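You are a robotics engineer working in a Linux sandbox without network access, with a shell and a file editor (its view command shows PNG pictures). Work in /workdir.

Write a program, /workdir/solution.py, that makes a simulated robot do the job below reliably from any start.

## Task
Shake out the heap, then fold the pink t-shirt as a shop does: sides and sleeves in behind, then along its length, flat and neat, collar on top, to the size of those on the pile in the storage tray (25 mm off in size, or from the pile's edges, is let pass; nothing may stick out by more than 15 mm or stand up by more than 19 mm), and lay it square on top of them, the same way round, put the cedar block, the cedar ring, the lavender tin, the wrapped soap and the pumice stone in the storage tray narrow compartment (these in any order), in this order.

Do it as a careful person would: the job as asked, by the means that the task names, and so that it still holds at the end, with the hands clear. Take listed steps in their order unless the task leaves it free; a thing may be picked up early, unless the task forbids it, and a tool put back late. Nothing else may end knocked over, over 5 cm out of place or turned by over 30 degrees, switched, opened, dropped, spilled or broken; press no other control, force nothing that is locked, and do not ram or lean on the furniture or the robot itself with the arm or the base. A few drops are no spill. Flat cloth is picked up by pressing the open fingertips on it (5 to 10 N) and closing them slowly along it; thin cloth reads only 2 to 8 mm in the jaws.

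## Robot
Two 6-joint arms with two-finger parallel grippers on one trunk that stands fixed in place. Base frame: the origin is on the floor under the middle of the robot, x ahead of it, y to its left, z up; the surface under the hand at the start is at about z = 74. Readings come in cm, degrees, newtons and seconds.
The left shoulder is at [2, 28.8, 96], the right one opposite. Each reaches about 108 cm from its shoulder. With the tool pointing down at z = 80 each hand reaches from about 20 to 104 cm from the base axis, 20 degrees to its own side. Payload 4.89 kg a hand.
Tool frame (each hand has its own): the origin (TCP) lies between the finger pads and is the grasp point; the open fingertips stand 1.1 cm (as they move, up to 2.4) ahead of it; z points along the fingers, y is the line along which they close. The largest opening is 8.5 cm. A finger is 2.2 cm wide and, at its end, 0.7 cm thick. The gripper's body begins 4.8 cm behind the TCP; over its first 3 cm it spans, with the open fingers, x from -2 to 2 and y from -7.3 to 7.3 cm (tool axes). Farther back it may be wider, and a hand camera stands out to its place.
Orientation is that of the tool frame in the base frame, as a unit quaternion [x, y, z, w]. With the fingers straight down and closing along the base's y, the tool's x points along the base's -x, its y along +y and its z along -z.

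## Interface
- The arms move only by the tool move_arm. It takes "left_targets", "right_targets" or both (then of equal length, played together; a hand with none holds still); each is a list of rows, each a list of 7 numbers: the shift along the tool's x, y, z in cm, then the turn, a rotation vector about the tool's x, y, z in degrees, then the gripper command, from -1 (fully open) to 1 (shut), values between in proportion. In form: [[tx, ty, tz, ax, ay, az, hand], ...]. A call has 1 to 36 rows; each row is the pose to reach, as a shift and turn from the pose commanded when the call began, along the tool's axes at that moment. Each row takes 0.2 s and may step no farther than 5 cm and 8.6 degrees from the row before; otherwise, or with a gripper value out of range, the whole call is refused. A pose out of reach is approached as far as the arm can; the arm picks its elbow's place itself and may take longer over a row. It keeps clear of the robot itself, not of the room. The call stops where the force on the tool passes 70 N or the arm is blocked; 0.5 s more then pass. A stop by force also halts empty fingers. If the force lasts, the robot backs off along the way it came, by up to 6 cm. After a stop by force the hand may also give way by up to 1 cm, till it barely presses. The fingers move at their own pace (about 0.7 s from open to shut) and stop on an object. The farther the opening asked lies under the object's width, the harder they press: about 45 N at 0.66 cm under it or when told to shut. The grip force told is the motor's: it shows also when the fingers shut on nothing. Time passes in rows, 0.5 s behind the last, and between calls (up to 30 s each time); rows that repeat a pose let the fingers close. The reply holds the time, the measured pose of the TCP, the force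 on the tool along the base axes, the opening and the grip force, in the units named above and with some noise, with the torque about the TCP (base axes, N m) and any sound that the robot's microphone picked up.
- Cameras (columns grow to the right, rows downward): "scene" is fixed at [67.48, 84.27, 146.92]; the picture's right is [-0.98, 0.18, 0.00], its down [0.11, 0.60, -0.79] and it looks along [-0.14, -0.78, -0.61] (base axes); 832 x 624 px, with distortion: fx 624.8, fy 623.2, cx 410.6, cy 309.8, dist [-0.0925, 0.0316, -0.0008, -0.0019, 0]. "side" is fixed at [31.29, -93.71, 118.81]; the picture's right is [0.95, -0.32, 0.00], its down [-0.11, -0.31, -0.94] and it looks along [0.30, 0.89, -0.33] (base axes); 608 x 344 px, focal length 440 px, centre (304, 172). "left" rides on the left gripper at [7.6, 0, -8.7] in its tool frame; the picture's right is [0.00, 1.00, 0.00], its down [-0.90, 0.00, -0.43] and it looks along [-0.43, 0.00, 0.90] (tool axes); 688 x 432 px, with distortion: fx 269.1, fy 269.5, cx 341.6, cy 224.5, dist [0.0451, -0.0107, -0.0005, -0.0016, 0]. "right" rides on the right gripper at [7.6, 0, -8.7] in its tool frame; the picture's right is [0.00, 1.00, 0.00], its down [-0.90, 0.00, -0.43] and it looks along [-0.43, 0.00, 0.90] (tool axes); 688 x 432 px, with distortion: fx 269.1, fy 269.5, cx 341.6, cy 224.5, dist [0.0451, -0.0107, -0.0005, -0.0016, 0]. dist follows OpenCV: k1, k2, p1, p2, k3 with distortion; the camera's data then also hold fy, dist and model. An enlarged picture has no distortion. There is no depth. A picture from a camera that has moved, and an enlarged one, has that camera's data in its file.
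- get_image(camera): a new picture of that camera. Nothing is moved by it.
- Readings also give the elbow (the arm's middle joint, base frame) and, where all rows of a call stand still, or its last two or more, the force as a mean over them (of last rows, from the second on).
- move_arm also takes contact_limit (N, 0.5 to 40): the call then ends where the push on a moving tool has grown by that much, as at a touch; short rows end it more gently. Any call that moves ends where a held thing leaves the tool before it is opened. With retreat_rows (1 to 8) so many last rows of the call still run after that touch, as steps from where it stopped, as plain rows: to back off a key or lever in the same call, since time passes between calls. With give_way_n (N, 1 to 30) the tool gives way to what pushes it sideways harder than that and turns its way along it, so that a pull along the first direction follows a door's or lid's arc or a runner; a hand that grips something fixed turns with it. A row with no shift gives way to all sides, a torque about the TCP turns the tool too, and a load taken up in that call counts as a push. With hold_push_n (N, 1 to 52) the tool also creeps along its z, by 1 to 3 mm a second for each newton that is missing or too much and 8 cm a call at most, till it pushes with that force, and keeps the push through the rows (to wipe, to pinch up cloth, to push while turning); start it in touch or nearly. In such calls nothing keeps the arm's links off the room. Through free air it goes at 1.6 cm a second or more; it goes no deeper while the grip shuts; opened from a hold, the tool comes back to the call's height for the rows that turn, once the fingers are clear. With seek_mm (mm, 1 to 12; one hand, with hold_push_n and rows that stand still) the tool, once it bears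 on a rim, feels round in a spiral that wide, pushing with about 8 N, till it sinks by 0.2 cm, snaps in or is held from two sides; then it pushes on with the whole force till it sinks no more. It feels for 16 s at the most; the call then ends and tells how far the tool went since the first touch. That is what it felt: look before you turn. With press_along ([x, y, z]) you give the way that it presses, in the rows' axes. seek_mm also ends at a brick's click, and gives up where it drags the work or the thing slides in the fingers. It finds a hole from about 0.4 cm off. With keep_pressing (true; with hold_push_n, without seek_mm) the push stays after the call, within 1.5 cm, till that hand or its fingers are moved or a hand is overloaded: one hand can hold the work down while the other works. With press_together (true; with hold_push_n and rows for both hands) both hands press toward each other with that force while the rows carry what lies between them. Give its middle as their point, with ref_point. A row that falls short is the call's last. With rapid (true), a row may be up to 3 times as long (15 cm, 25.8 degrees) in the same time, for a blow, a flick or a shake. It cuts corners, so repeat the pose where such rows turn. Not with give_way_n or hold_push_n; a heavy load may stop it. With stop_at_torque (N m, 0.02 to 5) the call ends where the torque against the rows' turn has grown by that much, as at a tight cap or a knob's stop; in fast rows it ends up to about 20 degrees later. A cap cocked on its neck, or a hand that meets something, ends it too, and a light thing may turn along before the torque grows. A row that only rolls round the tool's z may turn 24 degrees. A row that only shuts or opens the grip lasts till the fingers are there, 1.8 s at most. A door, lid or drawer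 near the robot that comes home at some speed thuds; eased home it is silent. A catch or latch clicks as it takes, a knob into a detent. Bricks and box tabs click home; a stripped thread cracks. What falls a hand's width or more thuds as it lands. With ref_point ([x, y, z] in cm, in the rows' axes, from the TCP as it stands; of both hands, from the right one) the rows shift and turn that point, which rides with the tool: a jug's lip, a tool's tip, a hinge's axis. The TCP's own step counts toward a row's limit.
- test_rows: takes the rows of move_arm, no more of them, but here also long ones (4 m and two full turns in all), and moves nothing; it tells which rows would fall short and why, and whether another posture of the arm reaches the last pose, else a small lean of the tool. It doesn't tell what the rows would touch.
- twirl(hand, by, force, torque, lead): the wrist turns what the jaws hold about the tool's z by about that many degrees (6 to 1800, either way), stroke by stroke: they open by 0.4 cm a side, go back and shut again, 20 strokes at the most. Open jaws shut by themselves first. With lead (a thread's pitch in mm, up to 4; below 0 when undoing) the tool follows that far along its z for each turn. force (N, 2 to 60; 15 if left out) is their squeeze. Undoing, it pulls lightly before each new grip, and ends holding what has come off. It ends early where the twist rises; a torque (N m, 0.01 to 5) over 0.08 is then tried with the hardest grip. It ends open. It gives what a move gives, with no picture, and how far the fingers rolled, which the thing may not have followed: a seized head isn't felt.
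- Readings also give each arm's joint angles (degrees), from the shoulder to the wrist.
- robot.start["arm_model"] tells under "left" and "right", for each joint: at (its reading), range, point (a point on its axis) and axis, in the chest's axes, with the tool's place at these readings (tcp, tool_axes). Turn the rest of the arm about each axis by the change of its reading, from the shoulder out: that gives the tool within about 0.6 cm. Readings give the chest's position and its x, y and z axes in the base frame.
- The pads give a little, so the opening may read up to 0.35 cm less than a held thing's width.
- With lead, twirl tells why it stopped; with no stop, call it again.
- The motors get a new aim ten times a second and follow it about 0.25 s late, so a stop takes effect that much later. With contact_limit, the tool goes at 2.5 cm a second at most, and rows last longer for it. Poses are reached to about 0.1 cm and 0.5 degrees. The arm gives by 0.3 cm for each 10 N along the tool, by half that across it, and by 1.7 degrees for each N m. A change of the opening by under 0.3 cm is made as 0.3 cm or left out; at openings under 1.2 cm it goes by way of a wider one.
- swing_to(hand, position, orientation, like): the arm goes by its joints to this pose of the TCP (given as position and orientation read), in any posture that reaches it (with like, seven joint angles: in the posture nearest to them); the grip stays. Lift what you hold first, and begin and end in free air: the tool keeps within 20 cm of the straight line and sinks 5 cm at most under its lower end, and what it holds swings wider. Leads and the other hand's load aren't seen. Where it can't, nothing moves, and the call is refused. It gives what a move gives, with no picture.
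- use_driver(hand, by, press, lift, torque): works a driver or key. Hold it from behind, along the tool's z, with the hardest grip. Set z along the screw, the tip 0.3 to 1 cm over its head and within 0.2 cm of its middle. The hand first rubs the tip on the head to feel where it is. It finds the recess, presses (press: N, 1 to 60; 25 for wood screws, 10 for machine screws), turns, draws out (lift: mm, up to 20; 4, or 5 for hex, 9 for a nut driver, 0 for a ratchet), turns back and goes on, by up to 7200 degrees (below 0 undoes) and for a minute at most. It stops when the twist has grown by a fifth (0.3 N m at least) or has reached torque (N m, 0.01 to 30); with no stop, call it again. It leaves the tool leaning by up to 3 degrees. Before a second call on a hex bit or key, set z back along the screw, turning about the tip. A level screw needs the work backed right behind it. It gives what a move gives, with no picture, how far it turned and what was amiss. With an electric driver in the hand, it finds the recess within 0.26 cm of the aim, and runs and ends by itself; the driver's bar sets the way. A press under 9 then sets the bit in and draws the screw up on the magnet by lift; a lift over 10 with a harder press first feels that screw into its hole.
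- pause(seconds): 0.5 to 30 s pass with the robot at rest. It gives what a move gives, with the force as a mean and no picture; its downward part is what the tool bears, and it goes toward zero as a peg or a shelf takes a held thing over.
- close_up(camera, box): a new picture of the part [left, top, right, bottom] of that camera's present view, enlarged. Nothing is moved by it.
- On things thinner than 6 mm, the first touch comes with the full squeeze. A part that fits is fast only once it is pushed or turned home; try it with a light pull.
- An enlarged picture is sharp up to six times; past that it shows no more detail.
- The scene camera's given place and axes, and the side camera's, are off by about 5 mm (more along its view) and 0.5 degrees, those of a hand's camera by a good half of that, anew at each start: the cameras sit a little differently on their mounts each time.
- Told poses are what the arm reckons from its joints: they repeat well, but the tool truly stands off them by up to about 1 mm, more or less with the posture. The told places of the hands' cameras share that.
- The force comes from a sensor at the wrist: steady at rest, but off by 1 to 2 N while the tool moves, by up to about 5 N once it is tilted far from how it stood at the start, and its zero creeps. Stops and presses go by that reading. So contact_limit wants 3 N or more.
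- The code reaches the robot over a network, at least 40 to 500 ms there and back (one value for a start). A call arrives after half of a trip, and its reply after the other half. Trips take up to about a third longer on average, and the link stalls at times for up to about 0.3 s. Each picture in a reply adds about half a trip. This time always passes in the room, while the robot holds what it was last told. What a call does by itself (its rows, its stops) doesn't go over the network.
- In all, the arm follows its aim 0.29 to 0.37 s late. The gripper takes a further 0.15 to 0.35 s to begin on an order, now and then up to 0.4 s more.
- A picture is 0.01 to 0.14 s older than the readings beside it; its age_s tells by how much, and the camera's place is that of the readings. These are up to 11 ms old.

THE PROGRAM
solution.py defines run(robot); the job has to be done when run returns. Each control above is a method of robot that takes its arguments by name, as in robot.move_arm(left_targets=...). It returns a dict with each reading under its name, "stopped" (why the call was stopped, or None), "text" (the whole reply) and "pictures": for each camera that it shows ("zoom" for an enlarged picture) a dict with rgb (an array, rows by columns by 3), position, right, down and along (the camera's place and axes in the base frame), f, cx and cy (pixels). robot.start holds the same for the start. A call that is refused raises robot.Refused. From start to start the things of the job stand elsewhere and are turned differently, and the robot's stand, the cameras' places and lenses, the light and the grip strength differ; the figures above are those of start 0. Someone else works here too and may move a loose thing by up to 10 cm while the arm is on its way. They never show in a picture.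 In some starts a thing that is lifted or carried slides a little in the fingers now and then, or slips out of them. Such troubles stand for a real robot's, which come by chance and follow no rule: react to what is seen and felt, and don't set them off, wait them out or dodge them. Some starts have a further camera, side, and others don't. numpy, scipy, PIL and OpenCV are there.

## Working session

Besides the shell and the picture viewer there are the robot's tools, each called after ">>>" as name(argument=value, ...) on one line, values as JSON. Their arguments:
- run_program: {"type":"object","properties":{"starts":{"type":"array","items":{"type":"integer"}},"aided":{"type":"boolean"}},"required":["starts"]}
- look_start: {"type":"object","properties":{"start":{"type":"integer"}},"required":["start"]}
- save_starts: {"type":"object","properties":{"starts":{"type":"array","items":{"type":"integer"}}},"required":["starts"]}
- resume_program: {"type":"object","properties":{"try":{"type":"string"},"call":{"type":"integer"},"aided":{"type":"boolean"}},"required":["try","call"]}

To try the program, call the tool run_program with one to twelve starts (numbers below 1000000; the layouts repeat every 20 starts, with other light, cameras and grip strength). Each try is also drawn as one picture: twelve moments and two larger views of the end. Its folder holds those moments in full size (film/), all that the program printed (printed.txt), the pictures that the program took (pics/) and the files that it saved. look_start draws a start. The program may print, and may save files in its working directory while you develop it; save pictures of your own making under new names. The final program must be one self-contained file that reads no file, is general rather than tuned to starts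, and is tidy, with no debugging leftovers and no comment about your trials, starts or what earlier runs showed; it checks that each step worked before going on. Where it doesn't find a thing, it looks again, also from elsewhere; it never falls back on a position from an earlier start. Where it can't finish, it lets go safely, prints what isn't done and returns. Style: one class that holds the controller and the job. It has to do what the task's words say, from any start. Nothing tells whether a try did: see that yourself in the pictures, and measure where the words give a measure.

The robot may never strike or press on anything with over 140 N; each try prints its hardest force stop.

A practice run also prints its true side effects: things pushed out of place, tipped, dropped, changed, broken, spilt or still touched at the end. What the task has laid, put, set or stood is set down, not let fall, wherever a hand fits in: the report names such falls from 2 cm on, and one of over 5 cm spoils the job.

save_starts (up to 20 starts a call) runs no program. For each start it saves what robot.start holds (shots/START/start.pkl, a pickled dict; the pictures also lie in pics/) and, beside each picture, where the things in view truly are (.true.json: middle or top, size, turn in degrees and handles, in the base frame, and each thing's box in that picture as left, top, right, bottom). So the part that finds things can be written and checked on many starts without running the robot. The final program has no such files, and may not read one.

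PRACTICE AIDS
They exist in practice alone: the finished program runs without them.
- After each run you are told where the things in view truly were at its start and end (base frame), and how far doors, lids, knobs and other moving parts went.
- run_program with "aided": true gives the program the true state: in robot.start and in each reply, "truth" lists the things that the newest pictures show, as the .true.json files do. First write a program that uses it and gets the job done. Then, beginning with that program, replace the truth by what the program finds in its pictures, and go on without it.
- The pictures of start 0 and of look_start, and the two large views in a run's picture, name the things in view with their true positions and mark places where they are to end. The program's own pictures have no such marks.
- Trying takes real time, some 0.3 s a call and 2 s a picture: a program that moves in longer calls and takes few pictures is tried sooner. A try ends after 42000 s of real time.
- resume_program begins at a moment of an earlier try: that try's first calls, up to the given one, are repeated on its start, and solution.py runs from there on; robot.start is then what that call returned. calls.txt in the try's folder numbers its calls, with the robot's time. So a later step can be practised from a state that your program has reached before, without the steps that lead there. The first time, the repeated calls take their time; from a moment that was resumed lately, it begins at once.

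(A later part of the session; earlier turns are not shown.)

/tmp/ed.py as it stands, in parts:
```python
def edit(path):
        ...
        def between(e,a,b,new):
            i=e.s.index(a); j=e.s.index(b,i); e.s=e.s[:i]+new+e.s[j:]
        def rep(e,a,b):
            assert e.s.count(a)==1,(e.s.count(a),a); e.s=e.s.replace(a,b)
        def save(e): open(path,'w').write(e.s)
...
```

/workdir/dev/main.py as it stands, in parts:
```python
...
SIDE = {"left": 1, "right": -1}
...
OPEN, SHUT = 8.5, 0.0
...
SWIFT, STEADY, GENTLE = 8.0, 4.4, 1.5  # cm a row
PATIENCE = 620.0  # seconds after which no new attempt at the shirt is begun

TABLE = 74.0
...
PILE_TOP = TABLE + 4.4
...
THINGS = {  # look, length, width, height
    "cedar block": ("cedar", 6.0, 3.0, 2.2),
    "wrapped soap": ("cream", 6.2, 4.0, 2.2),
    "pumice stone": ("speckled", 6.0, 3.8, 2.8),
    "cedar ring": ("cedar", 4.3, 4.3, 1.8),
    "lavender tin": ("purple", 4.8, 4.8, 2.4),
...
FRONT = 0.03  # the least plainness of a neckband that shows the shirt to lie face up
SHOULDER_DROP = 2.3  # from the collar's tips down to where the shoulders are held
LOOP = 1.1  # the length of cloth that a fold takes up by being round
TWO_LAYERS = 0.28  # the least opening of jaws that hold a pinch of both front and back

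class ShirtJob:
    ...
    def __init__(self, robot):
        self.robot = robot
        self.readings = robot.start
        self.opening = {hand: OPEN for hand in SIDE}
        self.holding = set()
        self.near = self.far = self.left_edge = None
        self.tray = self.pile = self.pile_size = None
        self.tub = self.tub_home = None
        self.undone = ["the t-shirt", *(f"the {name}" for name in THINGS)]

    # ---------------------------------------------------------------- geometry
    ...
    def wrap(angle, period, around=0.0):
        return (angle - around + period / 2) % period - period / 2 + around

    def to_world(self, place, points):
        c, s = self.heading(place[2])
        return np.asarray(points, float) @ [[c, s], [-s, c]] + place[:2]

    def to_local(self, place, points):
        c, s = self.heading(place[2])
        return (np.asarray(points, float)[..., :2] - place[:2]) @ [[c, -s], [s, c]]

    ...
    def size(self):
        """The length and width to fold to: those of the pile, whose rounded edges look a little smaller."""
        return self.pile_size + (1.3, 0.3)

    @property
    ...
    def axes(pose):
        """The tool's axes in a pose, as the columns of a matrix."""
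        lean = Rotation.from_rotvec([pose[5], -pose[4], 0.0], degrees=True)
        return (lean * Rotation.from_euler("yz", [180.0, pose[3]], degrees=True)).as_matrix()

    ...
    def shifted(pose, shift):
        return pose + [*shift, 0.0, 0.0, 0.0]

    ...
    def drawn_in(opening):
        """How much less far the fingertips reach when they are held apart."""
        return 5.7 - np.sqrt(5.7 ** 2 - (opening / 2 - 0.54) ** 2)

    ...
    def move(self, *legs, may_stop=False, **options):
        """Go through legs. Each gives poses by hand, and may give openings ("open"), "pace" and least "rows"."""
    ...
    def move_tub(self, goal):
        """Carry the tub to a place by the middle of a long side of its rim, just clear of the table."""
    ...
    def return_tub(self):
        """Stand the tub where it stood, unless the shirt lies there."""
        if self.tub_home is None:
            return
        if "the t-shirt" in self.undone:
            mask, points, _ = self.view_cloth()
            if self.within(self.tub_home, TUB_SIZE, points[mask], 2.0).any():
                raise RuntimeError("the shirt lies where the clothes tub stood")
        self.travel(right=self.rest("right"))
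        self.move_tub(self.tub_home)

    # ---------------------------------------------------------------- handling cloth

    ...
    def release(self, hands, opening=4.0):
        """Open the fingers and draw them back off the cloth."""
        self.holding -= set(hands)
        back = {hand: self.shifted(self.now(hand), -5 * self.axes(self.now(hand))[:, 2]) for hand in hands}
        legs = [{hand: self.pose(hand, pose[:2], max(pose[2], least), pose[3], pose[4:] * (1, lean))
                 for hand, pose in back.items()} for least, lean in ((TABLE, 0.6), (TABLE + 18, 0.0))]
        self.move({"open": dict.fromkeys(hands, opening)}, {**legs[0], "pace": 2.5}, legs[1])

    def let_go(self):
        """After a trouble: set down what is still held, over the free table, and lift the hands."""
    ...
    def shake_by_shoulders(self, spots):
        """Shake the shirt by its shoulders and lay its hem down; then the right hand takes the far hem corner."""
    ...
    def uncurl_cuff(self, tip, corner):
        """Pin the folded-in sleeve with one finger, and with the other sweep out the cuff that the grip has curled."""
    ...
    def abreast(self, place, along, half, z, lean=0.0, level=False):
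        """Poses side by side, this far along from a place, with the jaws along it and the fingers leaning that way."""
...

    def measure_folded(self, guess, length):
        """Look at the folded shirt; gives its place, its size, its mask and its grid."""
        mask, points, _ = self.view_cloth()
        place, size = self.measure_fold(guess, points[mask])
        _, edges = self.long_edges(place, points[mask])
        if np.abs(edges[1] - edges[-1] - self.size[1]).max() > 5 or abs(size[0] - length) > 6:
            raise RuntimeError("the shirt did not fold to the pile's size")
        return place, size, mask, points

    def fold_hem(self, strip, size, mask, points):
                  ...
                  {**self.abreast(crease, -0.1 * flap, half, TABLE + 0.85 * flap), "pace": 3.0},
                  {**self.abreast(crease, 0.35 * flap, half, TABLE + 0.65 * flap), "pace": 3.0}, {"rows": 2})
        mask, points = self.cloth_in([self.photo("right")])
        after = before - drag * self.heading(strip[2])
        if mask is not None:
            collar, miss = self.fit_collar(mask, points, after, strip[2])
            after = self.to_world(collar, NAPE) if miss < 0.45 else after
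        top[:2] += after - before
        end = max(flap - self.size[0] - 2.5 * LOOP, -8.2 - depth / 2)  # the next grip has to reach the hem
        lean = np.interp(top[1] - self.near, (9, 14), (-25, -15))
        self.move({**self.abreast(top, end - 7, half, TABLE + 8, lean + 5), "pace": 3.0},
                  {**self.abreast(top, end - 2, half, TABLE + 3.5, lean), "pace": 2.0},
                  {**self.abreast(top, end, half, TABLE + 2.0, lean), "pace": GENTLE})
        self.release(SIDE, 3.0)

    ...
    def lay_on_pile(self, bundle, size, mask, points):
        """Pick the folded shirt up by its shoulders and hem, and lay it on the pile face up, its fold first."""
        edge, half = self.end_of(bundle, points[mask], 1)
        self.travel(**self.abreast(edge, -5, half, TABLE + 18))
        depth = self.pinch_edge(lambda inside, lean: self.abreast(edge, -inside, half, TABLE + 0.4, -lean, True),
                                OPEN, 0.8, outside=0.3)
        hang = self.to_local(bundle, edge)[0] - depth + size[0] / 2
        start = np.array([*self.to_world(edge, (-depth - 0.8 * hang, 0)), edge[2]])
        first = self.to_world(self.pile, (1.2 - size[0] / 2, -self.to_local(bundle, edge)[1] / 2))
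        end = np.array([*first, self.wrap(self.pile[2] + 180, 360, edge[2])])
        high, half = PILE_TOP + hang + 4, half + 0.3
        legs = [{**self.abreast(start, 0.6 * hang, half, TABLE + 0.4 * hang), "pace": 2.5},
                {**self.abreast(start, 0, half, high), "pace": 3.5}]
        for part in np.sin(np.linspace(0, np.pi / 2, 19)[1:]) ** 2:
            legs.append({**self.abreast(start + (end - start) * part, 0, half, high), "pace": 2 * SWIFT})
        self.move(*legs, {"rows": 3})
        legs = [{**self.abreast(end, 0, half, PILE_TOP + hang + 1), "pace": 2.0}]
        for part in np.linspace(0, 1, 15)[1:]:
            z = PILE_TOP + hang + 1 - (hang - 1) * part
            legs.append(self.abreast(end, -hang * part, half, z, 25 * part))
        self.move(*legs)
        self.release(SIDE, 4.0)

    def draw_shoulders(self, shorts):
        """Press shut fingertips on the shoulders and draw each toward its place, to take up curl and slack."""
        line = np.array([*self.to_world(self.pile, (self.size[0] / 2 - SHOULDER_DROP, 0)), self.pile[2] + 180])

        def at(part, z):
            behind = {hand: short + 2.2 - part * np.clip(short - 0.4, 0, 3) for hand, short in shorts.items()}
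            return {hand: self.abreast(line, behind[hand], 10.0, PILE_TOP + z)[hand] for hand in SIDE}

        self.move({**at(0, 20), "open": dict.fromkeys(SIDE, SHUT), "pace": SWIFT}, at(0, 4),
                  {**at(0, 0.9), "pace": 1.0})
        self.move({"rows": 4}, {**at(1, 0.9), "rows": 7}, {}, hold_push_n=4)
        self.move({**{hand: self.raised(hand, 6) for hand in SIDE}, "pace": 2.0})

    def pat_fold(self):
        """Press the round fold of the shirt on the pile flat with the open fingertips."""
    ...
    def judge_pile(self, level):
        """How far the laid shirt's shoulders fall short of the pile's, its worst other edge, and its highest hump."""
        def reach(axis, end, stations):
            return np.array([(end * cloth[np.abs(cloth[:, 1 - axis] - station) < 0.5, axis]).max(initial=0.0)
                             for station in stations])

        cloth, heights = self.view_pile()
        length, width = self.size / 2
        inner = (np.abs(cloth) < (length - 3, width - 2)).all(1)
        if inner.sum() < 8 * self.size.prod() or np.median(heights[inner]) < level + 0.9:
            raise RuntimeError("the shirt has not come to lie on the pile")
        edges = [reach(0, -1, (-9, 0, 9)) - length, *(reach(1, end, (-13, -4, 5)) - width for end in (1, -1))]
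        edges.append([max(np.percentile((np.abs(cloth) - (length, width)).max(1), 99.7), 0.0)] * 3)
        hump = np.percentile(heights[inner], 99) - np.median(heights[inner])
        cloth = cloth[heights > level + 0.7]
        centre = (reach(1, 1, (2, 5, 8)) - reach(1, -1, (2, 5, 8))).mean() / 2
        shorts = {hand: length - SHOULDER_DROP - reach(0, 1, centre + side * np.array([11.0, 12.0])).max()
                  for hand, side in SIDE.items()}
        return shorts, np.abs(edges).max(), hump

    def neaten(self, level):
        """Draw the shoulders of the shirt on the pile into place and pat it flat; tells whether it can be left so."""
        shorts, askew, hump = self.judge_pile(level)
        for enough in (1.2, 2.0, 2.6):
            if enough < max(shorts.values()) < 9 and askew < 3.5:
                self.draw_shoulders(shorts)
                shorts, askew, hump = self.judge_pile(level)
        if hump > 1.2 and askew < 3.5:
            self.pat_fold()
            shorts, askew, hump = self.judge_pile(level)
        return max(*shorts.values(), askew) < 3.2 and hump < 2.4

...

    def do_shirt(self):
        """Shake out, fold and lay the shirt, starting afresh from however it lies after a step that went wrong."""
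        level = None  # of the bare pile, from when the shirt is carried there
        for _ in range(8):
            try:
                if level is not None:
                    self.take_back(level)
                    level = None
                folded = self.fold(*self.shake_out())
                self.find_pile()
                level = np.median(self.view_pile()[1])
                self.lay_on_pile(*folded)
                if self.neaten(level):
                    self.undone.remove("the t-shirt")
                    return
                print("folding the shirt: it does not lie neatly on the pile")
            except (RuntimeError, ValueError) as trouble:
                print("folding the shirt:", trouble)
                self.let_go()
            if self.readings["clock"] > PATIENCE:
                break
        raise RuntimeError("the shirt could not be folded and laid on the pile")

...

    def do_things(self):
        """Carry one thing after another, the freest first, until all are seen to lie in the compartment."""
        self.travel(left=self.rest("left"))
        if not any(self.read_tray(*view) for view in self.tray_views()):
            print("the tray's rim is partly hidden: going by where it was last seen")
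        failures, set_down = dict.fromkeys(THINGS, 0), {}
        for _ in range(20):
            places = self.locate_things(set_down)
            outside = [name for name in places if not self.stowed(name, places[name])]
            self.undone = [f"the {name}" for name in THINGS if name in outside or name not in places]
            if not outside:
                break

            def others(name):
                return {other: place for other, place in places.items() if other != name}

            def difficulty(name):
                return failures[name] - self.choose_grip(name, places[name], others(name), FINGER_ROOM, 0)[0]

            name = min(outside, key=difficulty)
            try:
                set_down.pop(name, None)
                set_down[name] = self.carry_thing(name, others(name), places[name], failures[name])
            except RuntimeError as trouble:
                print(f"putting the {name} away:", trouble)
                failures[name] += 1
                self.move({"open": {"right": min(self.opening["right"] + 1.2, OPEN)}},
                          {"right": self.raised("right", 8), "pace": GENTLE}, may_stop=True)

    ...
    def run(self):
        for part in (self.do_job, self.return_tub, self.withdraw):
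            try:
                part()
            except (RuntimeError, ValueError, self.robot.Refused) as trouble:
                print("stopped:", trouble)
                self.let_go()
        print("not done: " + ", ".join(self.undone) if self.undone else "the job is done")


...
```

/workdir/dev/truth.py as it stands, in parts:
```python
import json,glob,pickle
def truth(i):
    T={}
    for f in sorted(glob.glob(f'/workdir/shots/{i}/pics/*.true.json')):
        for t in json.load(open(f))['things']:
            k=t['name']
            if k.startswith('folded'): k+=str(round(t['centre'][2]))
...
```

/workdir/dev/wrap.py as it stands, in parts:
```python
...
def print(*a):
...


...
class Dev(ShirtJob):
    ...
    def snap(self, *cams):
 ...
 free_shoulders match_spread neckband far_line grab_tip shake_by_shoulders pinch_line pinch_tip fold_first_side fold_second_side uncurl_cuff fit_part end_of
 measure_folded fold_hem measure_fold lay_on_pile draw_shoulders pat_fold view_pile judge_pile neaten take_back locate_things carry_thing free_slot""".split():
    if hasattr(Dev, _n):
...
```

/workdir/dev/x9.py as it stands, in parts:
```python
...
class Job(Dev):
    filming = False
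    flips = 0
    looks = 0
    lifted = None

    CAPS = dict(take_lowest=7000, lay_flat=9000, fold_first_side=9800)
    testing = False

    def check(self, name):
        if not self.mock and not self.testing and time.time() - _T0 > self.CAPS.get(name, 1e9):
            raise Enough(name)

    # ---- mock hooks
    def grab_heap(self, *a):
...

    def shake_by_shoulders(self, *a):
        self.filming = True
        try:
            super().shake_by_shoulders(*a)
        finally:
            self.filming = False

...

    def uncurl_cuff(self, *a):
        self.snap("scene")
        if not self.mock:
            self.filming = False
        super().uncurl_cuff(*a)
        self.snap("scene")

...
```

View /workdir/dev/o.png

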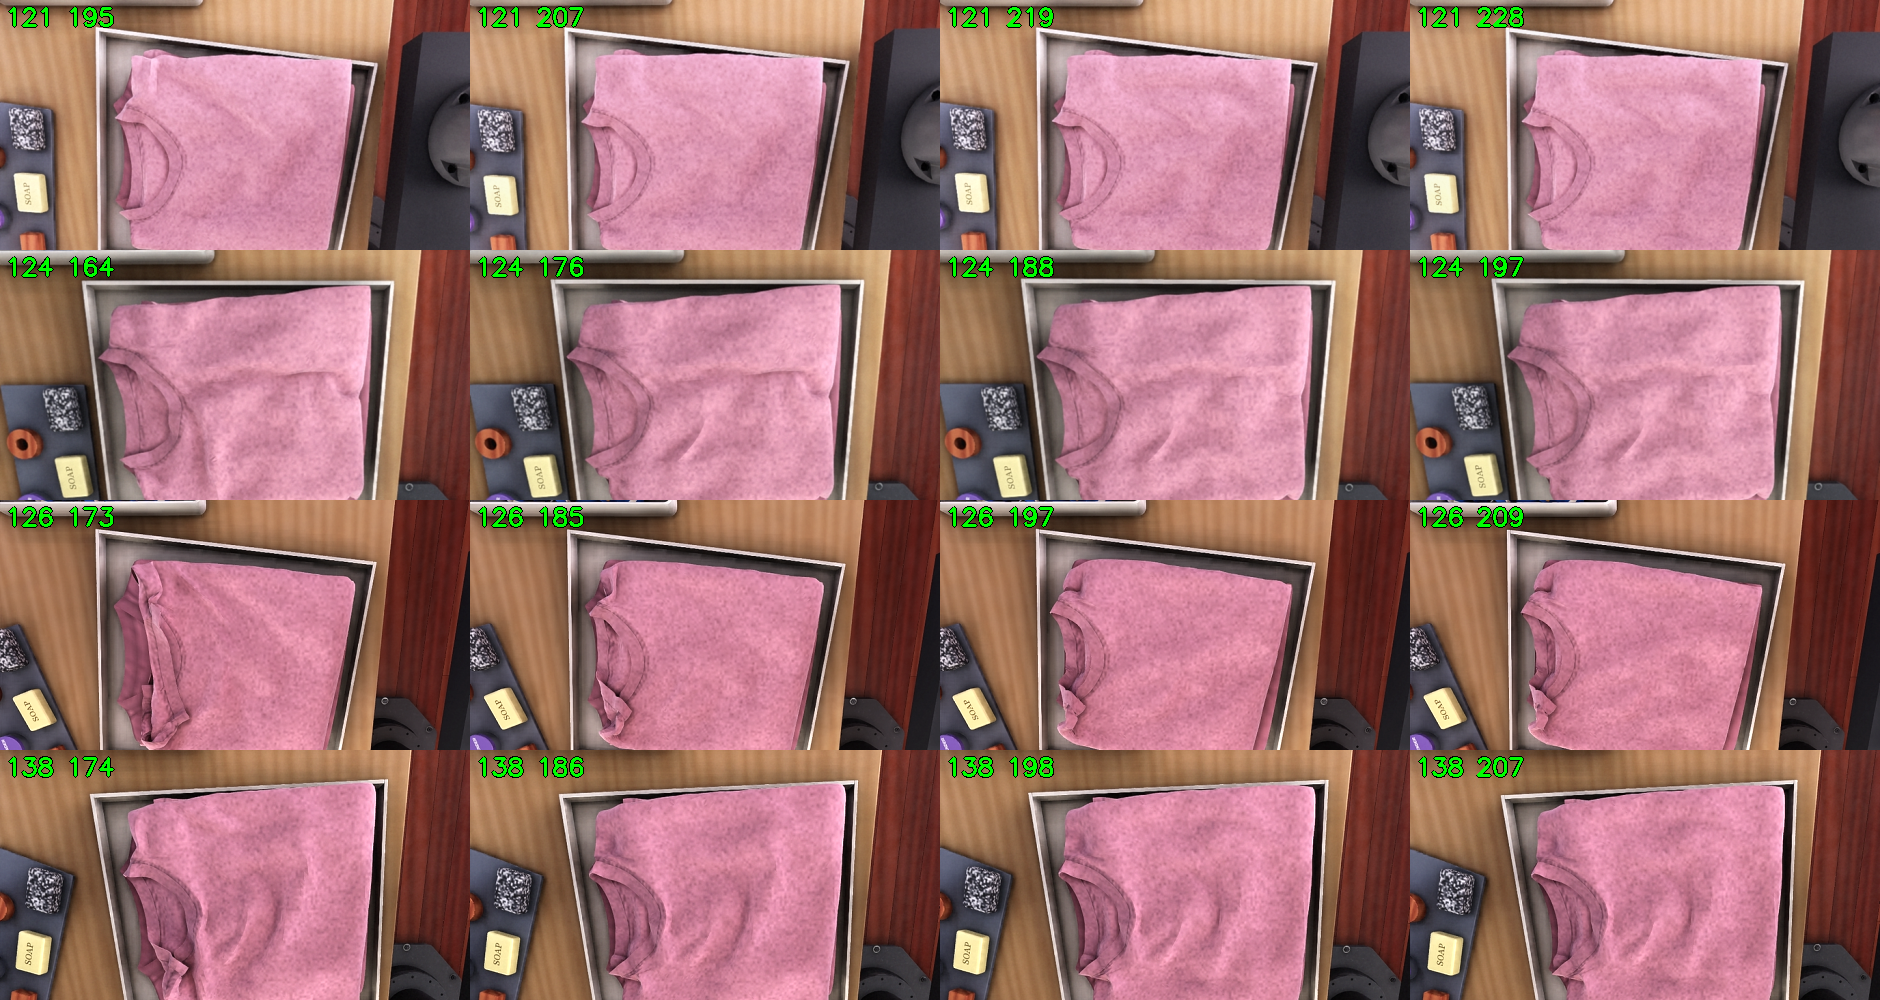

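```bash
cd /workdir; ls -l --time-style=full-iso runs/*/printed.txt | awk '{print $7, $9}' | sed 's/\.[0-9]* / /' | head -40; cat dev/ed.py
```

```text
21:37:19 runs/002_start0/printed.txt
21:43:19 runs/003_start11/printed.txt
21:43:22 runs/003_start13/printed.txt
21:43:23 runs/003_start14/printed.txt
21:43:23 runs/003_start15/printed.txt
21:44:43 runs/003_start17/printed.txt
21:44:43 runs/003_start18/printed.txt
21:44:31 runs/003_start19/printed.txt
21:44:41 runs/003_start2/printed.txt
21:44:42 runs/003_start3/printed.txt
21:43:27 runs/003_start4/printed.txt
21:44:35 runs/003_start6/printed.txt
21:43:23 runs/003_start7/printed.txt
21:52:39 runs/004_start0/printed.txt
21:52:41 runs/004_start10/printed.txt
21:52:40 runs/004_start15/printed.txt
21:52:41 runs/004_start3/printed.txt
21:52:42 runs/004_start7/printed.txt
21:52:35 runs/004_start8/printed.txt
00:09:21 runs/005_start0/printed.txt
00:08:56 runs/005_start1/printed.txt
00:09:45 runs/005_start12/printed.txt
00:09:11 runs/005_start19/printed.txt
00:07:58 runs/005_start2/printed.txt
00:09:09 runs/005_start5/printed.txt
00:12:29 runs/006_start16/printed.txt
00:12:10 runs/006_start27/printed.txt
00:12:26 runs/006_start33/printed.txt
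00:12:49 runs/006_start4/printed.txt
00:11:18 runs/006_start48/printed.txt
00:11:16 runs/006_start9/printed.txt
00:37:44 runs/007_start0/printed.txt
00:34:25 runs/007_start1/printed.txt
00:36:51 runs/007_start16/printed.txt
00:38:33 runs/007_start19/printed.txt
00:35:17 runs/007_start2/printed.txt
00:26:28 runs/007_start9/printed.txt
00:57:32 runs/008_start0/printed.txt
01:00:38 runs/008_start1/printed.txt
01:01:48 runs/008_start15/printed.txt
def edit(path):
    class E:
        def __init__(e): e.s=open(path).read()
        def between(e,a,b,new):
            i=e.s.index(a); j=e.s.index(b,i); e.s=e.s[:i]+new+e.s[j:]
        def rep(e,a,b):
            assert e.s.count(a)==1,(e.s.count(a),a); e.s=e.s.replace(a,b)
        def save(e): open(path,'w').write(e.s)
    return E()
```

```bash
cd /workdir; cat > dev/e10.py <<'E'
import sys; sys.path.insert(0,'/workdir/dev')
from ed import edit
e=edit('/workdir/dev/main.py')
e.rep('''SHOULDER_DROP = 2.3  # from the collar's tips down to where the shoulders are held
''','''SHOULDER_DROP = 2.3  # from the collar's tips down to where the shoulders are held
SHOULDER_GRIP = 10.2  # how far in from the shoulders the folded shirt is gripped, together with its hem
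''')
e.rep('''        """The length and width to fold to: those of the pile, whose rounded edges look a little smaller."""
        return self.pile_size + (1.3, 0.3)
''','''        """The length and width to fold to, for the shirt to come out like the pile once it is laid there."""
        return self.pile_size + (1.3, -0.5)
''')
e.rep('''        end = max(flap - self.size[0] - 2.5 * LOOP, -8.2 - depth / 2)  # the next grip has to reach the hem
''','''        end = -SHOULDER_GRIP - 0.3 - depth / 2  # as far from the collar as the next grip still reaches the hem
''')
e.rep('''                                OPEN, 0.8, outside=0.3)
''','''                                OPEN, 0.8, outside=OPEN - SHOULDER_GRIP)
''')
e.rep('''(1.2 - size[0] / 2, -self.to_local(bundle, edge)[1] / 2))''','''(0.3 - self.pile_size[0] / 2, -self.to_local(bundle, edge)[1] / 2))''')
e.rep('''        self.move(*legs)
        self.release(SIDE, 4.0)
''','''        self.move(*legs)
        self.comb_out(np.array([*self.to_world(end, (-hang, 0)), end[2]]), half)

    def comb_out(self, grip, half):
        """Open the hands on the pile, and with the rear fingers comb forward the shoulders that they had gathered."""
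        opening = 7.0

        def at(ahead):
            poses = self.abreast(grip, -ahead - opening / 2, half, PILE_TOP + 2.8 - self.drawn_in(opening))
            return {hand: self.shifted(pose, (0, 0, opening / 2 * abs(self.axes(pose)[2, 1])))
                    for hand, pose in poses.items()}

        self.holding.clear()
        self.move({"open": dict.fromkeys(SIDE, 4.0)}, {**at(-1.0), "open": dict.fromkeys(SIDE, opening), "pace": 2.5},
                  {**at(SHOULDER_GRIP - 3.0), "pace": 2.0}, {hand: self.shifted(pose, (0, 0, 10))
                                                             for hand, pose in at(SHOULDER_GRIP - 3.0).items()})
''')
e.rep('''short + 2.2 - part * np.clip(short - 0.4, 0, 3) for''','''short + 2.0 - part * np.clip(short + 0.1, 0, 3) for''')
e.rep('''        length, width = self.size / 2
        inner =''','''        length, width = self.pile_size / 2 + 0.6  # its rounded edges make the pile look a little smaller than it is
        inner =''')
e.rep('''        edges.append([max(np.percentile((np.abs(cloth) - (length, width)).max(1), 99.7), 0.0)] * 3)
''','''        overhang = np.percentile((np.abs(cloth) - (length, width)).max(1), 99.7)
''')
e.rep('''heights > level + 0.7]''','''heights > level + 0.45]''')
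e.rep('''        return shorts, np.abs(edges).max(), hump
''','''        return shorts, max(np.abs(edges).max(), overhang + 0.9), hump
''')
e.rep('''for enough in (1.2, 2.0, 2.6):''','''for enough in (0.9, 1.8, 2.6):''')
e.save()
E
python3 dev/e10.py; grep -n "def comb_out" -A16 dev/main.py; awk 'length>120{print FILENAME": "FNR}' dev/main.py
```

```text
1121:    def comb_out(self, grip, half):
1122-        """Open the hands on the pile, and with the rear fingers comb forward the shoulders that they had gathered."""
1123-        opening = 7.0
1124-
1125-        def at(ahead):
1126-            poses = self.abreast(grip, -ahead - opening / 2, half, PILE_TOP + 2.8 - self.drawn_in(opening))
1127-            return {hand: self.shifted(pose, (0, 0, opening / 2 * abs(self.axes(pose)[2, 1])))
1128-                    for hand, pose in poses.items()}
1129-
1130-        self.holding.clear()
1131-        self.move({"open": dict.fromkeys(SIDE, 4.0)}, {**at(-1.0), "open": dict.fromkeys(SIDE, opening), "pace": 2.5},
1132-                  {**at(SHOULDER_GRIP - 3.0), "pace": 2.0}, {hand: self.shifted(pose, (0, 0, 10))
1133-                                                             for hand, pose in at(SHOULDER_GRIP - 3.0).items()})
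1134-
1135-    def draw_shoulders(self, shorts):
1136-        """Press shut fingertips on the shoulders and draw each toward its place, to take up curl and slack."""
1137-        line = np.array([*self.to_world(self.pile, (self.size[0] / 2 - SHOULDER_DROP, 0)), self.pile[2] + 180])
```

```bash
cd /workdir; cat > dev/e11.py <<'E'
import sys; sys.path.insert(0,'/workdir/dev')
from ed import edit
e=edit('/workdir/dev/main.py')
e.between('''        opening = 7.0

        def at(ahead):''','''    def draw_shoulders''','''        opening, end = 7.0, SHOULDER_GRIP - 3.0

        def at(ahead, height=2.8):
            poses = self.abreast(grip, -ahead - opening / 2, half, PILE_TOP + height - self.drawn_in(opening))
            return {hand: self.shifted(pose, (0, 0, opening / 2 * abs(self.axes(pose)[2, 1])))
                    for hand, pose in poses.items()}

        self.holding.clear()
        self.move({"open": dict.fromkeys(SIDE, 4.0)}, {**at(-1.0), "open": dict.fromkeys(SIDE, opening), "pace": 2.5},
                  {**at(end), "pace": 2.0}, {**at(end + 1, 6), "pace": 2.0}, at(end, 15))

''')
e.save()
e=edit('/workdir/dev/x9.py')
e.rep('''CAPS = dict(take_lowest=7000, lay_flat=9000, fold_first_side=9800)''','''CAPS = dict(take_lowest=7000, lay_flat=8400, fold_first_side=9300, take_back=0)''')
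e.between('''    def shake_by_shoulders(self, *a):''','''    def measure_folded''','')
e.between('''    def uncurl_cuff(self, *a):''','''    def do_shirt''','''    def comb_out(self, *a):
        super().comb_out(*a)
        self.filming = False
        self.snap("scene")

    def neaten(self, level):
        self.filming = False
        print("   level", level)
        good = super().neaten(level)
        print("   good", good)
        builtins.print("good", good, round(self.readings["clock"]))
        return good

    def carry_cap(self):
        if not self.mock and time.time() - _T0 > 15400:
            raise RuntimeError("capped")

    def locate_things(self, *a):
        self.carry_cap()
        return super().locate_things(*a)

''')
s=e.s; i=s.index('    def do_things(self):\n        if self.mock:'); e.s=s[:i].rstrip()+'\n'
e.save()
e=edit('/workdir/dev/wrap.py')
e.rep('lay_on_pile draw_shoulders','lay_on_pile comb_out draw_shoulders')
e.save()
E
python3 dev/e11.py; tail -45 dev/x9.py; cat dev/main.py dev/wrap.py dev/x9.py > solution.py; export PYTHONPATH=$PYTHONPATH:dev; sed -n 1,25p dev/mock.py | cut -c1-160
```

```text
        _, edges = self.long_edges(place, points[mask])
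        print("   widths", np.round(edges[1] - edges[-1], 1)[::2])
        if (np.abs(edges[1] - edges[-1] - self.size[1]).max() > 5 or abs(size[0] - length) > 6) and not self.mock:
            raise RuntimeError("the shirt did not fold to the pile's size")
        return place, size, mask, points

    def view_pile(self):
        if self.mock:
            self.read_pile = lambda pictures: (np.zeros((5, 2)), np.full(5, 78.0))
        out = super().view_pile()
        if not self.mock:
            self.zoom("right", self.pile, (46, 38), PILE_TOP + 2)
            self.snap("scene", "side")
        return out

    def comb_out(self, *a):
        super().comb_out(*a)
        self.filming = False
        self.snap("scene")

    def neaten(self, level):
        self.filming = False
        print("   level", level)
        good = super().neaten(level)
        print("   good", good)
        builtins.print("good", good, round(self.readings["clock"]))
        return good

    def carry_cap(self):
        if not self.mock and time.time() - _T0 > 15400:
            raise RuntimeError("capped")

    def locate_things(self, *a):
        self.carry_cap()
        return super().locate_things(*a)

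    def do_shirt(self):
        print(self.near, self.far, self.left_edge, fmt(self.pile), fmt(self.pile_size), fmt(self.tray))
        try:
            super().do_shirt()
        except Enough as e:
            builtins.print("capped", e)
            self.filming = False
            self.let_go()
        self.filming = False
import sys,pickle,os,numpy as np,cv2
from scipy.spatial.transform import Rotation as Rot
from scipy.spatial import Delaunay
from scipy.sparse import csr_matrix,csgraph
sys.path.insert(0,'/workdir/dev')
from kin import ik,gap
from truth import truth
from vis import project
HALF=[(23.5,0),(23.8,39.7),(28.8,38.3),(36,50.3),(28.4,57.3),(21,61.4),(9.3,65.1),(7.5,66.7),(4,65.4),(0,65.1)]
TABLE=[(23,55),(18,60),(28,50),(28,60),(28,50),(23,55),(28,60),(23,45),(28,50),(28,60),(23,55),(23,60),(28,50),(23,50),(23,65),(28,65),(23,65),(23,55),(28,60),(
class Cloth:
    def __init__(s,c,rng):
        O=np.array(HALF+[(-x,y) for x,y in HALF[-2::-1]],float); P=[]
        for a,b in zip(O,np.roll(O,-1,0)):
            n=max(1,round(np.linalg.norm(b-a)/3)); P+=[a+(b-a)*i/n for i in range(n)]
        Of=O.astype('f4')
        P+=[(x+1.5*(j%2),y) for j,y in enumerate(np.arange(0,75,2.6)) for x in np.arange(-45,45,3) if cv2.pointPolygonTest(Of,(float(x+1.5*(j%2)),float(y)),True
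        s.uv=U=np.array(P,float); T=Delaunay(U).simplices
        s.T=T=np.array([t for t in T if cv2.pointPolygonTest(Of,tuple(map(float,U[t].mean(0))),True)>.2])
        E={}
        for t in T:
            for i in range(3): E.setdefault(tuple(sorted((t[i],t[(i+1)%3]))),[]).append(t[(i+2)%3])
        e=np.array(list(E)); bnd=np.array([v for v in E.values() if len(v)==2]); s.E=np.vstack([e,bnd]); s.k=np.r_[np.ones(len(e)),np.full(len(bnd),.02)]
        s.L=np.linalg.norm(U[s.E[:,0]]-U[s.E[:,1]],axis=1); n=len(U); m=len(s.E)
        s.A=csr_matrix((np.r_[np.ones(m),-np.ones(m)],(np.r_[np.arange(m),np.arange(m)],s.E.T.ravel())),(m,n)); s.At=s.A.T.tocsr()
```

```bash
cd /workdir; cat > dev/e12.py <<'E'
import sys; sys.path.insert(0,'/workdir/dev')
from ed import edit
e=edit('/workdir/dev/main.py')
e.rep('''PATIENCE = 620.0  # seconds after which no new attempt at the shirt is begun
''','''PATIENCE = 620.0  # seconds after which the shirt is shaken out no more
FRESH_START = 160.0  # the seconds that it takes to get the shirt off the pile and flat on the table again
''')
e.rep('''        self.undone = ["the t-shirt", *(f"the {name}" for name in THINGS)]
''','''        self.shirt_laid = self.shirt_neat = False
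        self.left_out = list(THINGS)
''')
e.rep('''        if "the t-shirt" in self.undone:
''','''        if not self.shirt_laid:
''')
e.rep('''                if self.neaten(level):
                    self.undone.remove("the t-shirt")
                    return
''','''                self.shirt_neat = self.neaten(level)
                if self.shirt_neat or self.readings["clock"] > PATIENCE - FRESH_START:
                    self.shirt_laid = True
                    return
''')
e.rep('''            self.undone = [f"the {name}" for name in THINGS if name in outside or name not in places]
''','''            self.left_out = [name for name in THINGS if name in outside or name not in places]
''')
e.rep('''        print("not done: " + ", ".join(self.undone) if self.undone else "the job is done")
''','''        undone = [f"the {name} is not in the compartment" for name in self.left_out]
        if not self.shirt_neat:
            undone.insert(0, "the t-shirt does not lie neatly on the pile")
        if self.tub_home is not None:
            undone.append("the clothes tub is not back in its place")
        print("not done: " + "; ".join(undone) if undone else "the job is done")
''')
e.rep('''        self.move_tub(self.tub_home)
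''','''        self.move_tub(self.tub_home)
        self.tub_home = None
''')
e.save()
e=edit('/workdir/dev/x9.py')
e.rep('''            self.filming = False
            self.let_go()
''','''            self.filming = False
            self.shirt_laid = str(e) == "take_back"
            self.let_go()
''')
e.save()
E
python3 dev/e12.py; grep -n "undone" dev/main.py dev/x9.py dev/wrap.py dev/cases.py; cat dev/main.py dev/wrap.py dev/x9.py > solution.py; export PYTHONPATH=$PYTHONPATH:dev; (timeout 280 python3 dev/mock.py 9 > /tmp/m9.txt 2>&1 &  timeout 280 python3 dev/mock.py 7 > /tmp/m7.txt 2>&1; wait); tail -12 /tmp/m9.txt /tmp/m7.txt | cut -c1-200; for s in 9 7; do grep -A4 "> comb_out" /tmp/mock$s/log.txt | cut -c1-250 | head -6; done
```

```text
dev/main.py:1436:        undone = [f"the {name} is not in the compartment" for name in self.left_out]
dev/main.py:1438:            undone.insert(0, "the t-shirt does not lie neatly on the pile")
dev/main.py:1440:            undone.append("the clothes tub is not back in its place")
dev/main.py:1441:        print("not done: " + "; ".join(undone) if undone else "the job is done")
> comb_out ([61.1 -37.8 181.8] 11.9) 
   15s c256.0 #86 n16   | l [71.4 -25.6 93.3 91.8 12.2 -9.2] e0.0 F[0.0 0.0 0.0] w7.0 g0 | r [72.2 -49.4 92.6 91.8 -0.0 0.0] e0.0 F[0.0 0.0 0.0] w7.0 g0 
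        T ([35.2 -16.4 74.3] [56.0 -3.6 74.3] [58.7 -48.2 78.6] [55.7 -34.4 78.6] [52.1 -38.9 78.6]) {'centre': [46.8, -30.3, 78.0], 'top_z': np.float64(83.3), 'lies_open': 0.12}
   level 78.0
> neaten (78.0) 
> comb_out ([52.4 -54.9 179.0] 11.9) 
   14s c246.0 #80 n16   | l [63.3 -43.2 93.9 89.0 23.6 -27.0] e0.0 F[0.0 0.0 0.0] w7.0 g0 | r [62.9 -67.0 92.6 89.0 -0.0 0.0] e0.0 F[0.0 0.0 0.0] w7.0 g0 
        T ([50.1 -70.0 74.3] [26.6 -54.2 74.3] [38.4 -69.0 78.3] [44.2 -53.2 78.6] [43.4 -53.2 78.6]) {'centre': [40.0, -58.2, 78.0], 'top_z': np.float64(81.4), 'lies_open': 0.12}
   level 78.0
> neaten (78.0) tail: option used in invalid context -- 1
```

```bash
cd /workdir; for s in 9 7; do echo == $s; tail -n 14 /tmp/m$s.txt | cut -c1-200; done; export PYTHONPATH=$PYTHONPATH:dev; (timeout 280 python3 dev/mock.py 12 > /tmp/m12.txt 2>&1 &  timeout 280 python3 dev/mock.py 10 > /tmp/m10.txt 2>&1; wait); for s in 12 10; do echo == $s; tail -n 14 /tmp/m$s.txt | cut -c1-200; grep -A1 "> comb_out" /tmp/mock$s/log.txt | cut -c1-250 | head -6; done
```

```text
== 9
good True 306
clock 436 real 33
time 436.49999999999926
== 7
   !! call 85 row 0: left reach+0.4 at [ 61. -46.  77.]
   !! call 91 row 0: left reach+0.7 at [ 63. -46.  77.]
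good True 296
clock 428 real 31
time 427.6999999999995
== 12
   !! call 85 row 7: left reach+0.0 at [ 68. -39.  77.]
   !! call 91 row 0: left reach+0.1 at [ 69. -39.  77.]
good True 297
clock 427 real 31
time 426.89999999999935
> comb_out ([58.6 -48.1 177.8] 11.9) 
   14s c246.4 #80 n16   | l [69.8 -36.6 93.9 87.8 22.5 -21.6] e0.0 F[0.0 0.0 0.0] w7.0 g0 | r [68.8 -60.4 92.6 87.8 -0.0 0.0] e0.0 F[0.0 0.0 0.0] w7.0 g0 
== 10
good True 297
clock 429 real 31
time 429.09999999999934
> comb_out ([53.8 -45.0 181.9] 11.9) 
   14s c247.5 #81 n16   | l [64.1 -32.7 93.3 91.9 12.3 -11.5] e0.0 F[0.0 0.0 0.0] w7.0 g0 | r [64.9 -56.5 92.6 91.9 -0.0 0.0] e0.0 F[0.0 0.0 0.0] w7.0 g0 
```

```bash
cd /workdir; cp dev/main.py dev/main_v10.py; cat dev/main.py dev/wrap.py dev/x9.py > solution.py; python3 -m py_compile solution.py; awk 'length>120{print FILENAME": "FNR}' dev/main.py
```

```text
(no output)
```

>>> run_program(starts=[145,147,149,150,152,154], aided=false)

```text
start 145: the program ran to its end; ended at 534 s after 235 calls; force stops 0; side effects: none; picture: runs/020_start145/film.png
truly, at the start (base frame, cm): pink t-shirt middle [49.3, 3.2, 78.4], its own corners (two of the hem, then the upper outer ends) [[58.7, 4.0, 74.3], [48.3, 1.4, 74.2], [57.4, 15.8, 75.2], [56.2, -2.7, 74.1]], the middle of its top edge [38.4, 6.4, 74.4], 12% lying open; cedar block middle [74.1, -26.0, 75.9], turned -86.0 degrees; storage tray narrow compartment top [47.7, -23.0, 74.5], turned -90.0 degrees; cedar ring middle [80.9, -41.0, 75.7], turned -94.0 degrees; lavender tin middle [80.9, -31.0, 76.0], turned -94.0 degrees; wrapped soap middle [74.1, -36.0, 75.9], turned -86.0 degrees; pumice stone middle [74.1, -46.0, 76.2], turned -86.0 degrees; folded pink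 t-shirt middle [47.8, -44.3, 77.4], turned -89.0 degrees; folded pink t-shirt middle [48.6, -44.0, 75.4], turned -90.0 degrees; storage tray middle [47.8, -40.0, 75.5], turned -90.0 degrees; small board middle [77.5, -36.0, 74.4], turned -90.0 degrees; clothes tub middle [61.4, 34.1, 78.5], turned -75.0 degrees; blue scarf middle [66.9, -72.9, 76.7], its own corners [[73.5, -65.9, 74.4], [57.9, -66.7, 74.4], [58.3, -77.6, 74.4], [76.6, -80.4, 74.6]], 28% lying open; shallow tub middle [66.5, -73.1, 76.5], turned -90.0 degrees
truly, at the end (base frame, cm): pink t-shirt middle [46.6, -45.3, 79.6], its own corners (two of the hem, then the upper outer ends) [[58.9, -38.9, 79.3], [58.9, -50.8, 78.9], [51.2, -38.2, 79.9], [51.0, -49.0, 78.9]], the middle of its top edge [65.0, -44.7, 78.6], 28% lying open; cedar block middle [33.4, -23.7, 75.6], turned 0.0 degrees; storage tray narrow compartment top [47.8, -23.1, 74.5], turned -90.0 degrees; cedar ring middle [58.1, -22.9, 75.4], turned -90.0 degrees; lavender tin middle [65.3, -23.3, 75.7], turned 175.0 degrees; wrapped soap middle [42.1, -23.6, 75.6], turned 0.0 degrees; pumice stone middle [50.6, -23.7, 75.9], turned -2.0 degrees; folded pink t-shirt middle [47.8, -44.4, 77.4], turned -89.0 degrees
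good True 352
clock 534 real 11620

start 147: the program ran to its end; ended at 10 s after 10 calls; force stops 0; side effects: none; picture: runs/020_start147/film.png
truly, at the start (base frame, cm): pink t-shirt middle [49.3, -6.8, 78.4], its own corners (two of the hem, then the upper outer ends) [[58.7, -6.0, 74.3], [48.3, -8.6, 74.2], [57.4, 5.8, 75.2], [56.2, -12.7, 74.1]], the middle of its top edge [38.4, -3.6, 74.4], 12% lying open; cedar block middle [78.6, -37.0, 75.9], turned -100.0 degrees; storage tray narrow compartment top [47.8, -33.4, 74.5], turned -92.0 degrees; cedar ring middle [81.7, -53.2, 75.7], turned -108.0 degrees; lavender tin middle [84.1, -43.4, 76.0], turned -108.0 degrees; wrapped soap middle [76.3, -46.7, 75.9], turned -100.0 degrees; pumice stone middle [73.9, -56.4, 76.2], turned -100.0 degrees; folded pink t-shirt middle [47.1, -54.7, 77.4], turned -91.0 degrees; folded pink t-shirt middle [47.9, -54.7, 75.4], turned -93.0 degrees; storage tray middle [47.3, -50.4, 75.5], turned -92.0 degrees; clothes tub middle [59.8, 20.5, 78.5], turned -93.0 degrees
truly, at the end (base frame, cm): pink t-shirt middle [49.3, -6.8, 78.4], its own corners (two of the hem, then the upper outer ends) [[58.7, -6.0, 74.3], [48.3, -8.6, 74.2], [57.4, 5.8, 75.2], [56.2, -12.7, 74.1]], the middle of its top edge [38.4, -3.6, 74.4], 12% lying open; cedar block middle [78.6, -37.0, 75.9], turned -100.0 degrees; storage tray narrow compartment top [47.8, -33.4, 74.5], turned -92.0 degrees; cedar ring middle [81.7, -53.2, 75.7], turned -108.0 degrees; lavender tin middle [84.1, -43.4, 76.0], turned -108.0 degrees; wrapped soap middle [76.3, -46.7, 75.9], turned -100.0 degrees; pumice stone middle [73.9, -56.4, 76.2], turned -100.0 degrees
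clock 10 real 33

start 149: the program ran to its end; ended at 438 s after 180 calls; force stops 0; side effects: none; picture: runs/020_start149/film.png
truly, at the start (base frame, cm): pink t-shirt middle [54.3, 8.2, 78.4], its own corners (two of the hem, then the upper outer ends) [[63.7, 9.0, 74.3], [53.3, 6.4, 74.2], [62.4, 20.7, 75.2], [61.2, 2.3, 74.1]], the middle of its top edge [43.4, 11.4, 74.4], 12% lying open; cedar block middle [79.1, -21.0, 75.9], turned -86.0 degrees; storage tray narrow compartment top [52.7, -17.5, 74.5], turned -88.0 degrees; cedar ring middle [85.9, -36.0, 75.7], turned -94.0 degrees; lavender tin middle [85.9, -26.0, 76.0], turned -94.0 degrees; wrapped soap middle [79.1, -31.0, 75.9], turned -86.0 degrees; pumice stone middle [79.1, -41.0, 76.2], turned -86.0 degrees; folded pink t-shirt middle [53.2, -38.9, 77.4], turned -88.0 degrees; folded pink t-shirt middle [53.9, -38.4, 75.4], turned -89.0 degrees; storage tray middle [53.2, -34.5, 75.5], turned -88.0 degrees; blue scarf middle [71.9, -67.9, 76.7], its own corners [[78.5, -60.9, 74.4], [62.9, -61.7, 74.4], [63.3, -72.6, 74.4], [81.5, -75.4, 74.6]], 28% lying open; shallow tub middle [71.5, -68.1, 76.5], turned -90.0 degrees; small board middle [82.5, -31.0, 74.4], turned -90.0 degrees
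truly, at the end (base frame, cm): pink t-shirt middle [56.5, 22.2, 77.6], its own corners (two of the hem, then the upper outer ends) [[48.2, 18.4, 74.4], [57.4, 21.6, 83.7], [52.2, 30.9, 74.1], [58.5, -6.3, 75.1]], the middle of its top edge [61.9, 28.0, 77.6], 16% lying open; cedar block middle [37.7, -17.9, 75.6], turned 2.0 degrees; storage tray narrow compartment top [52.7, -17.5, 74.5], turned -88.0 degrees; cedar ring middle [61.2, -17.5, 75.4], turned -88.0 degrees; lavender tin middle [67.5, -17.3, 75.7], turned -93.0 degrees; wrapped soap middle [45.9, -17.7, 75.6], turned 2.0 degrees; pumice stone middle [54.1, -17.7, 75.9], turned 0.0 degrees; folded pink t-shirt middle [53.2, -38.9, 77.4], turned -88.0 degrees
capped take_lowest
clock 438 real 9270

start 150: the program ran to its end; ended at 556 s after 237 calls; force stops 0; side effects: none; picture: runs/020_start150/film.png
truly, at the start (base frame, cm): pink t-shirt middle [49.3, 3.2, 78.4], its own corners (two of the hem, then the upper outer ends) [[58.7, 4.0, 74.3], [48.3, 1.4, 74.2], [57.4, 15.7, 75.2], [56.2, -2.7, 74.1]], the middle of its top edge [38.4, 6.4, 74.4], 12% lying open; cedar block middle [74.1, -26.0, 75.9], turned -86.0 degrees; storage tray narrow compartment top [47.3, -23.9, 74.5], turned -89.0 degrees; cedar ring middle [80.9, -41.0, 75.7], turned -94.0 degrees; lavender tin middle [80.9, -31.0, 76.0], turned -94.0 degrees; wrapped soap middle [74.1, -36.0, 75.9], turned -86.0 degrees; pumice stone middle [74.1, -46.0, 76.2], turned -86.0 degrees; folded pink t-shirt middle [47.5, -45.2, 77.4], turned -88.0 degrees; storage tray middle [47.6, -40.9, 75.5], turned -89.0 degrees; folded pink t-shirt middle [48.2, -44.8, 75.4], turned -90.0 degrees; small board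 middle [77.5, -36.0, 74.4], turned -90.0 degrees; clothes tub middle [73.4, 34.4, 78.5], turned -108.0 degrees
truly, at the end (base frame, cm): pink t-shirt middle [45.4, -45.3, 79.7], its own corners (two of the hem, then the upper outer ends) [[57.5, -38.6, 80.4], [57.6, -49.1, 79.0], [49.6, -37.8, 80.5], [49.3, -46.7, 78.9]], the middle of its top edge [62.6, -45.5, 78.6], 27% lying open; cedar block middle [32.1, -24.3, 75.6], turned 1.0 degrees; storage tray narrow compartment top [47.3, -23.9, 74.5], turned -89.0 degrees; cedar ring middle [55.5, -24.0, 75.4], turned -90.0 degrees; lavender tin middle [62.0, -23.7, 75.7], turned -94.0 degrees; wrapped soap middle [40.5, -24.2, 75.6], turned 1.0 degrees; pumice stone middle [48.6, -23.9, 75.9], turned 1.0 degrees; folded pink t-shirt middle [47.5, -45.2, 77.4], turned -88.0 degrees
good True 368
clock 556 real 11649

start 152: the program ran to its end; ended at 556 s after 239 calls; force stops 0; side effects: none; picture: runs/020_start152/film.png
truly, at the start (base frame, cm): pink t-shirt middle [52.7, 2.8, 78.4], its own corners (two of the hem, then the upper outer ends) [[43.3, 2.0, 74.3], [53.7, 4.6, 74.2], [44.6, -9.8, 75.2], [45.8, 8.7, 74.1]], the middle of its top edge [63.6, -0.4, 74.4], 12% lying open; cedar block middle [79.1, -31.0, 75.9], turned -86.0 degrees; storage tray narrow compartment top [53.9, -26.6, 74.5], turned -93.0 degrees; cedar ring middle [85.9, -46.0, 75.7], turned -94.0 degrees; lavender tin middle [85.9, -36.0, 76.0], turned -94.0 degrees; wrapped soap middle [79.1, -41.0, 75.9], turned -86.0 degrees; pumice stone middle [79.1, -51.0, 76.2], turned -86.0 degrees; folded pink t-shirt middle [52.8, -47.9, 77.4], turned -92.0 degrees; storage tray middle [53.1, -43.5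, 75.5], turned -93.0 degrees; folded pink t-shirt middle [53.6, -48.0, 75.4], turned -94.0 degrees; clothes tub middle [73.4, 27.1, 78.5], turned -87.0 degrees
truly, at the end (base frame, cm): pink t-shirt middle [51.4, -49.0, 79.5], its own corners (two of the hem, then the upper outer ends) [[63.4, -43.5, 79.4], [64.3, -55.1, 78.6], [57.0, -41.5, 79.8], [55.5, -53.1, 79.0]], the middle of its top edge [66.8, -48.8, 80.8], 27% lying open; cedar block middle [39.6, -26.5, 75.6], turned -4.0 degrees; storage tray narrow compartment top [54.0, -26.8, 74.5], turned -93.0 degrees; cedar ring middle [55.7, -27.0, 75.4], turned -93.0 degrees; lavender tin middle [62.1, -28.2, 75.7], turned -7.0 degrees; wrapped soap middle [69.0, -28.2, 75.6], turned -3.0 degrees; pumice stone middle [48.1, -27.1, 75.9], turned -4.0 degrees; folded pink t-shirt middle [52.7, -48.0, 77.4], turned -93.0 degrees
good True 334
clock 555 real 10980

start 154: the program ran to its end; ended at 666 s after 264 calls; force stops 0; side effects: none; picture: runs/020_start154/film.png
truly, at the start (base frame, cm): pink t-shirt middle [49.3, 13.2, 78.4], its own corners (two of the hem, then the upper outer ends) [[58.7, 14.0, 74.3], [48.3, 11.4, 74.2], [57.4, 25.8, 75.2], [56.2, 7.3, 74.1]], the middle of its top edge [38.4, 16.4, 74.4], 12% lying open; cedar block middle [85.7, -18.3, 75.9], turned -112.0 degrees; storage tray narrow compartment top [47.6, -13.8, 74.5], turned -91.0 degrees; cedar ring middle [85.1, -34.8, 75.7], turned -120.0 degrees; lavender tin middle [89.6, -25.8, 76.0], turned -120.0 degrees; wrapped soap middle [81.3, -27.3, 75.9], turned -112.0 degrees; pumice stone middle [76.8, -36.2, 76.2], turned -112.0 degrees; blue scarf middle [66.9, -62.9, 76.7], its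 own corners [[73.5, -55.9, 74.4], [57.9, -56.7, 74.4], [58.3, -67.6, 74.4], [76.6, -70.4, 74.6]], 28% lying open; folded pink t-shirt middle [47.0, -35.1, 77.4], turned -91.0 degrees; shallow tub middle [66.5, -63.1, 76.5], turned -90.0 degrees; folded pink t-shirt middle [47.8, -35.0, 75.4], turned -92.0 degrees; small board middle [84.3, -28.8, 74.4], turned -116.0 degrees; storage tray middle [47.2, -30.8, 75.5], turned -91.0 degrees; clothes tub middle [62.9, 46.1, 78.5], turned -61.0 degrees
truly, at the end (base frame, cm): pink t-shirt middle [44.3, -35.0, 79.7], its own corners (two of the hem, then the upper outer ends) [[56.2, -30.5, 79.8], [56.6, -38.8, 79.2], [49.8, -29.1, 79.9], [47.6, -36.7, 78.9]], the middle of its top edge [62.2, -34.7, 78.6], 27% lying open; cedar block middle [32.8, -13.1, 75.6], turned -2.0 degrees; storage tray narrow compartment top [47.6, -13.8, 74.5], turned -91.0 degrees; cedar ring middle [56.8, -14.0, 75.4], turned -128.0 degrees; lavender tin middle [63.2, -14.2, 75.7], turned -125.0 degrees; wrapped soap middle [41.4, -13.3, 75.6], turned -2.0 degrees; pumice stone middle [49.6, -13.6, 75.9], turned -1.0 degrees; folded pink t-shirt middle [47.0, -35.1, 77.4], turned -91.0 degrees
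good True 438
clock 666 real 14006
```

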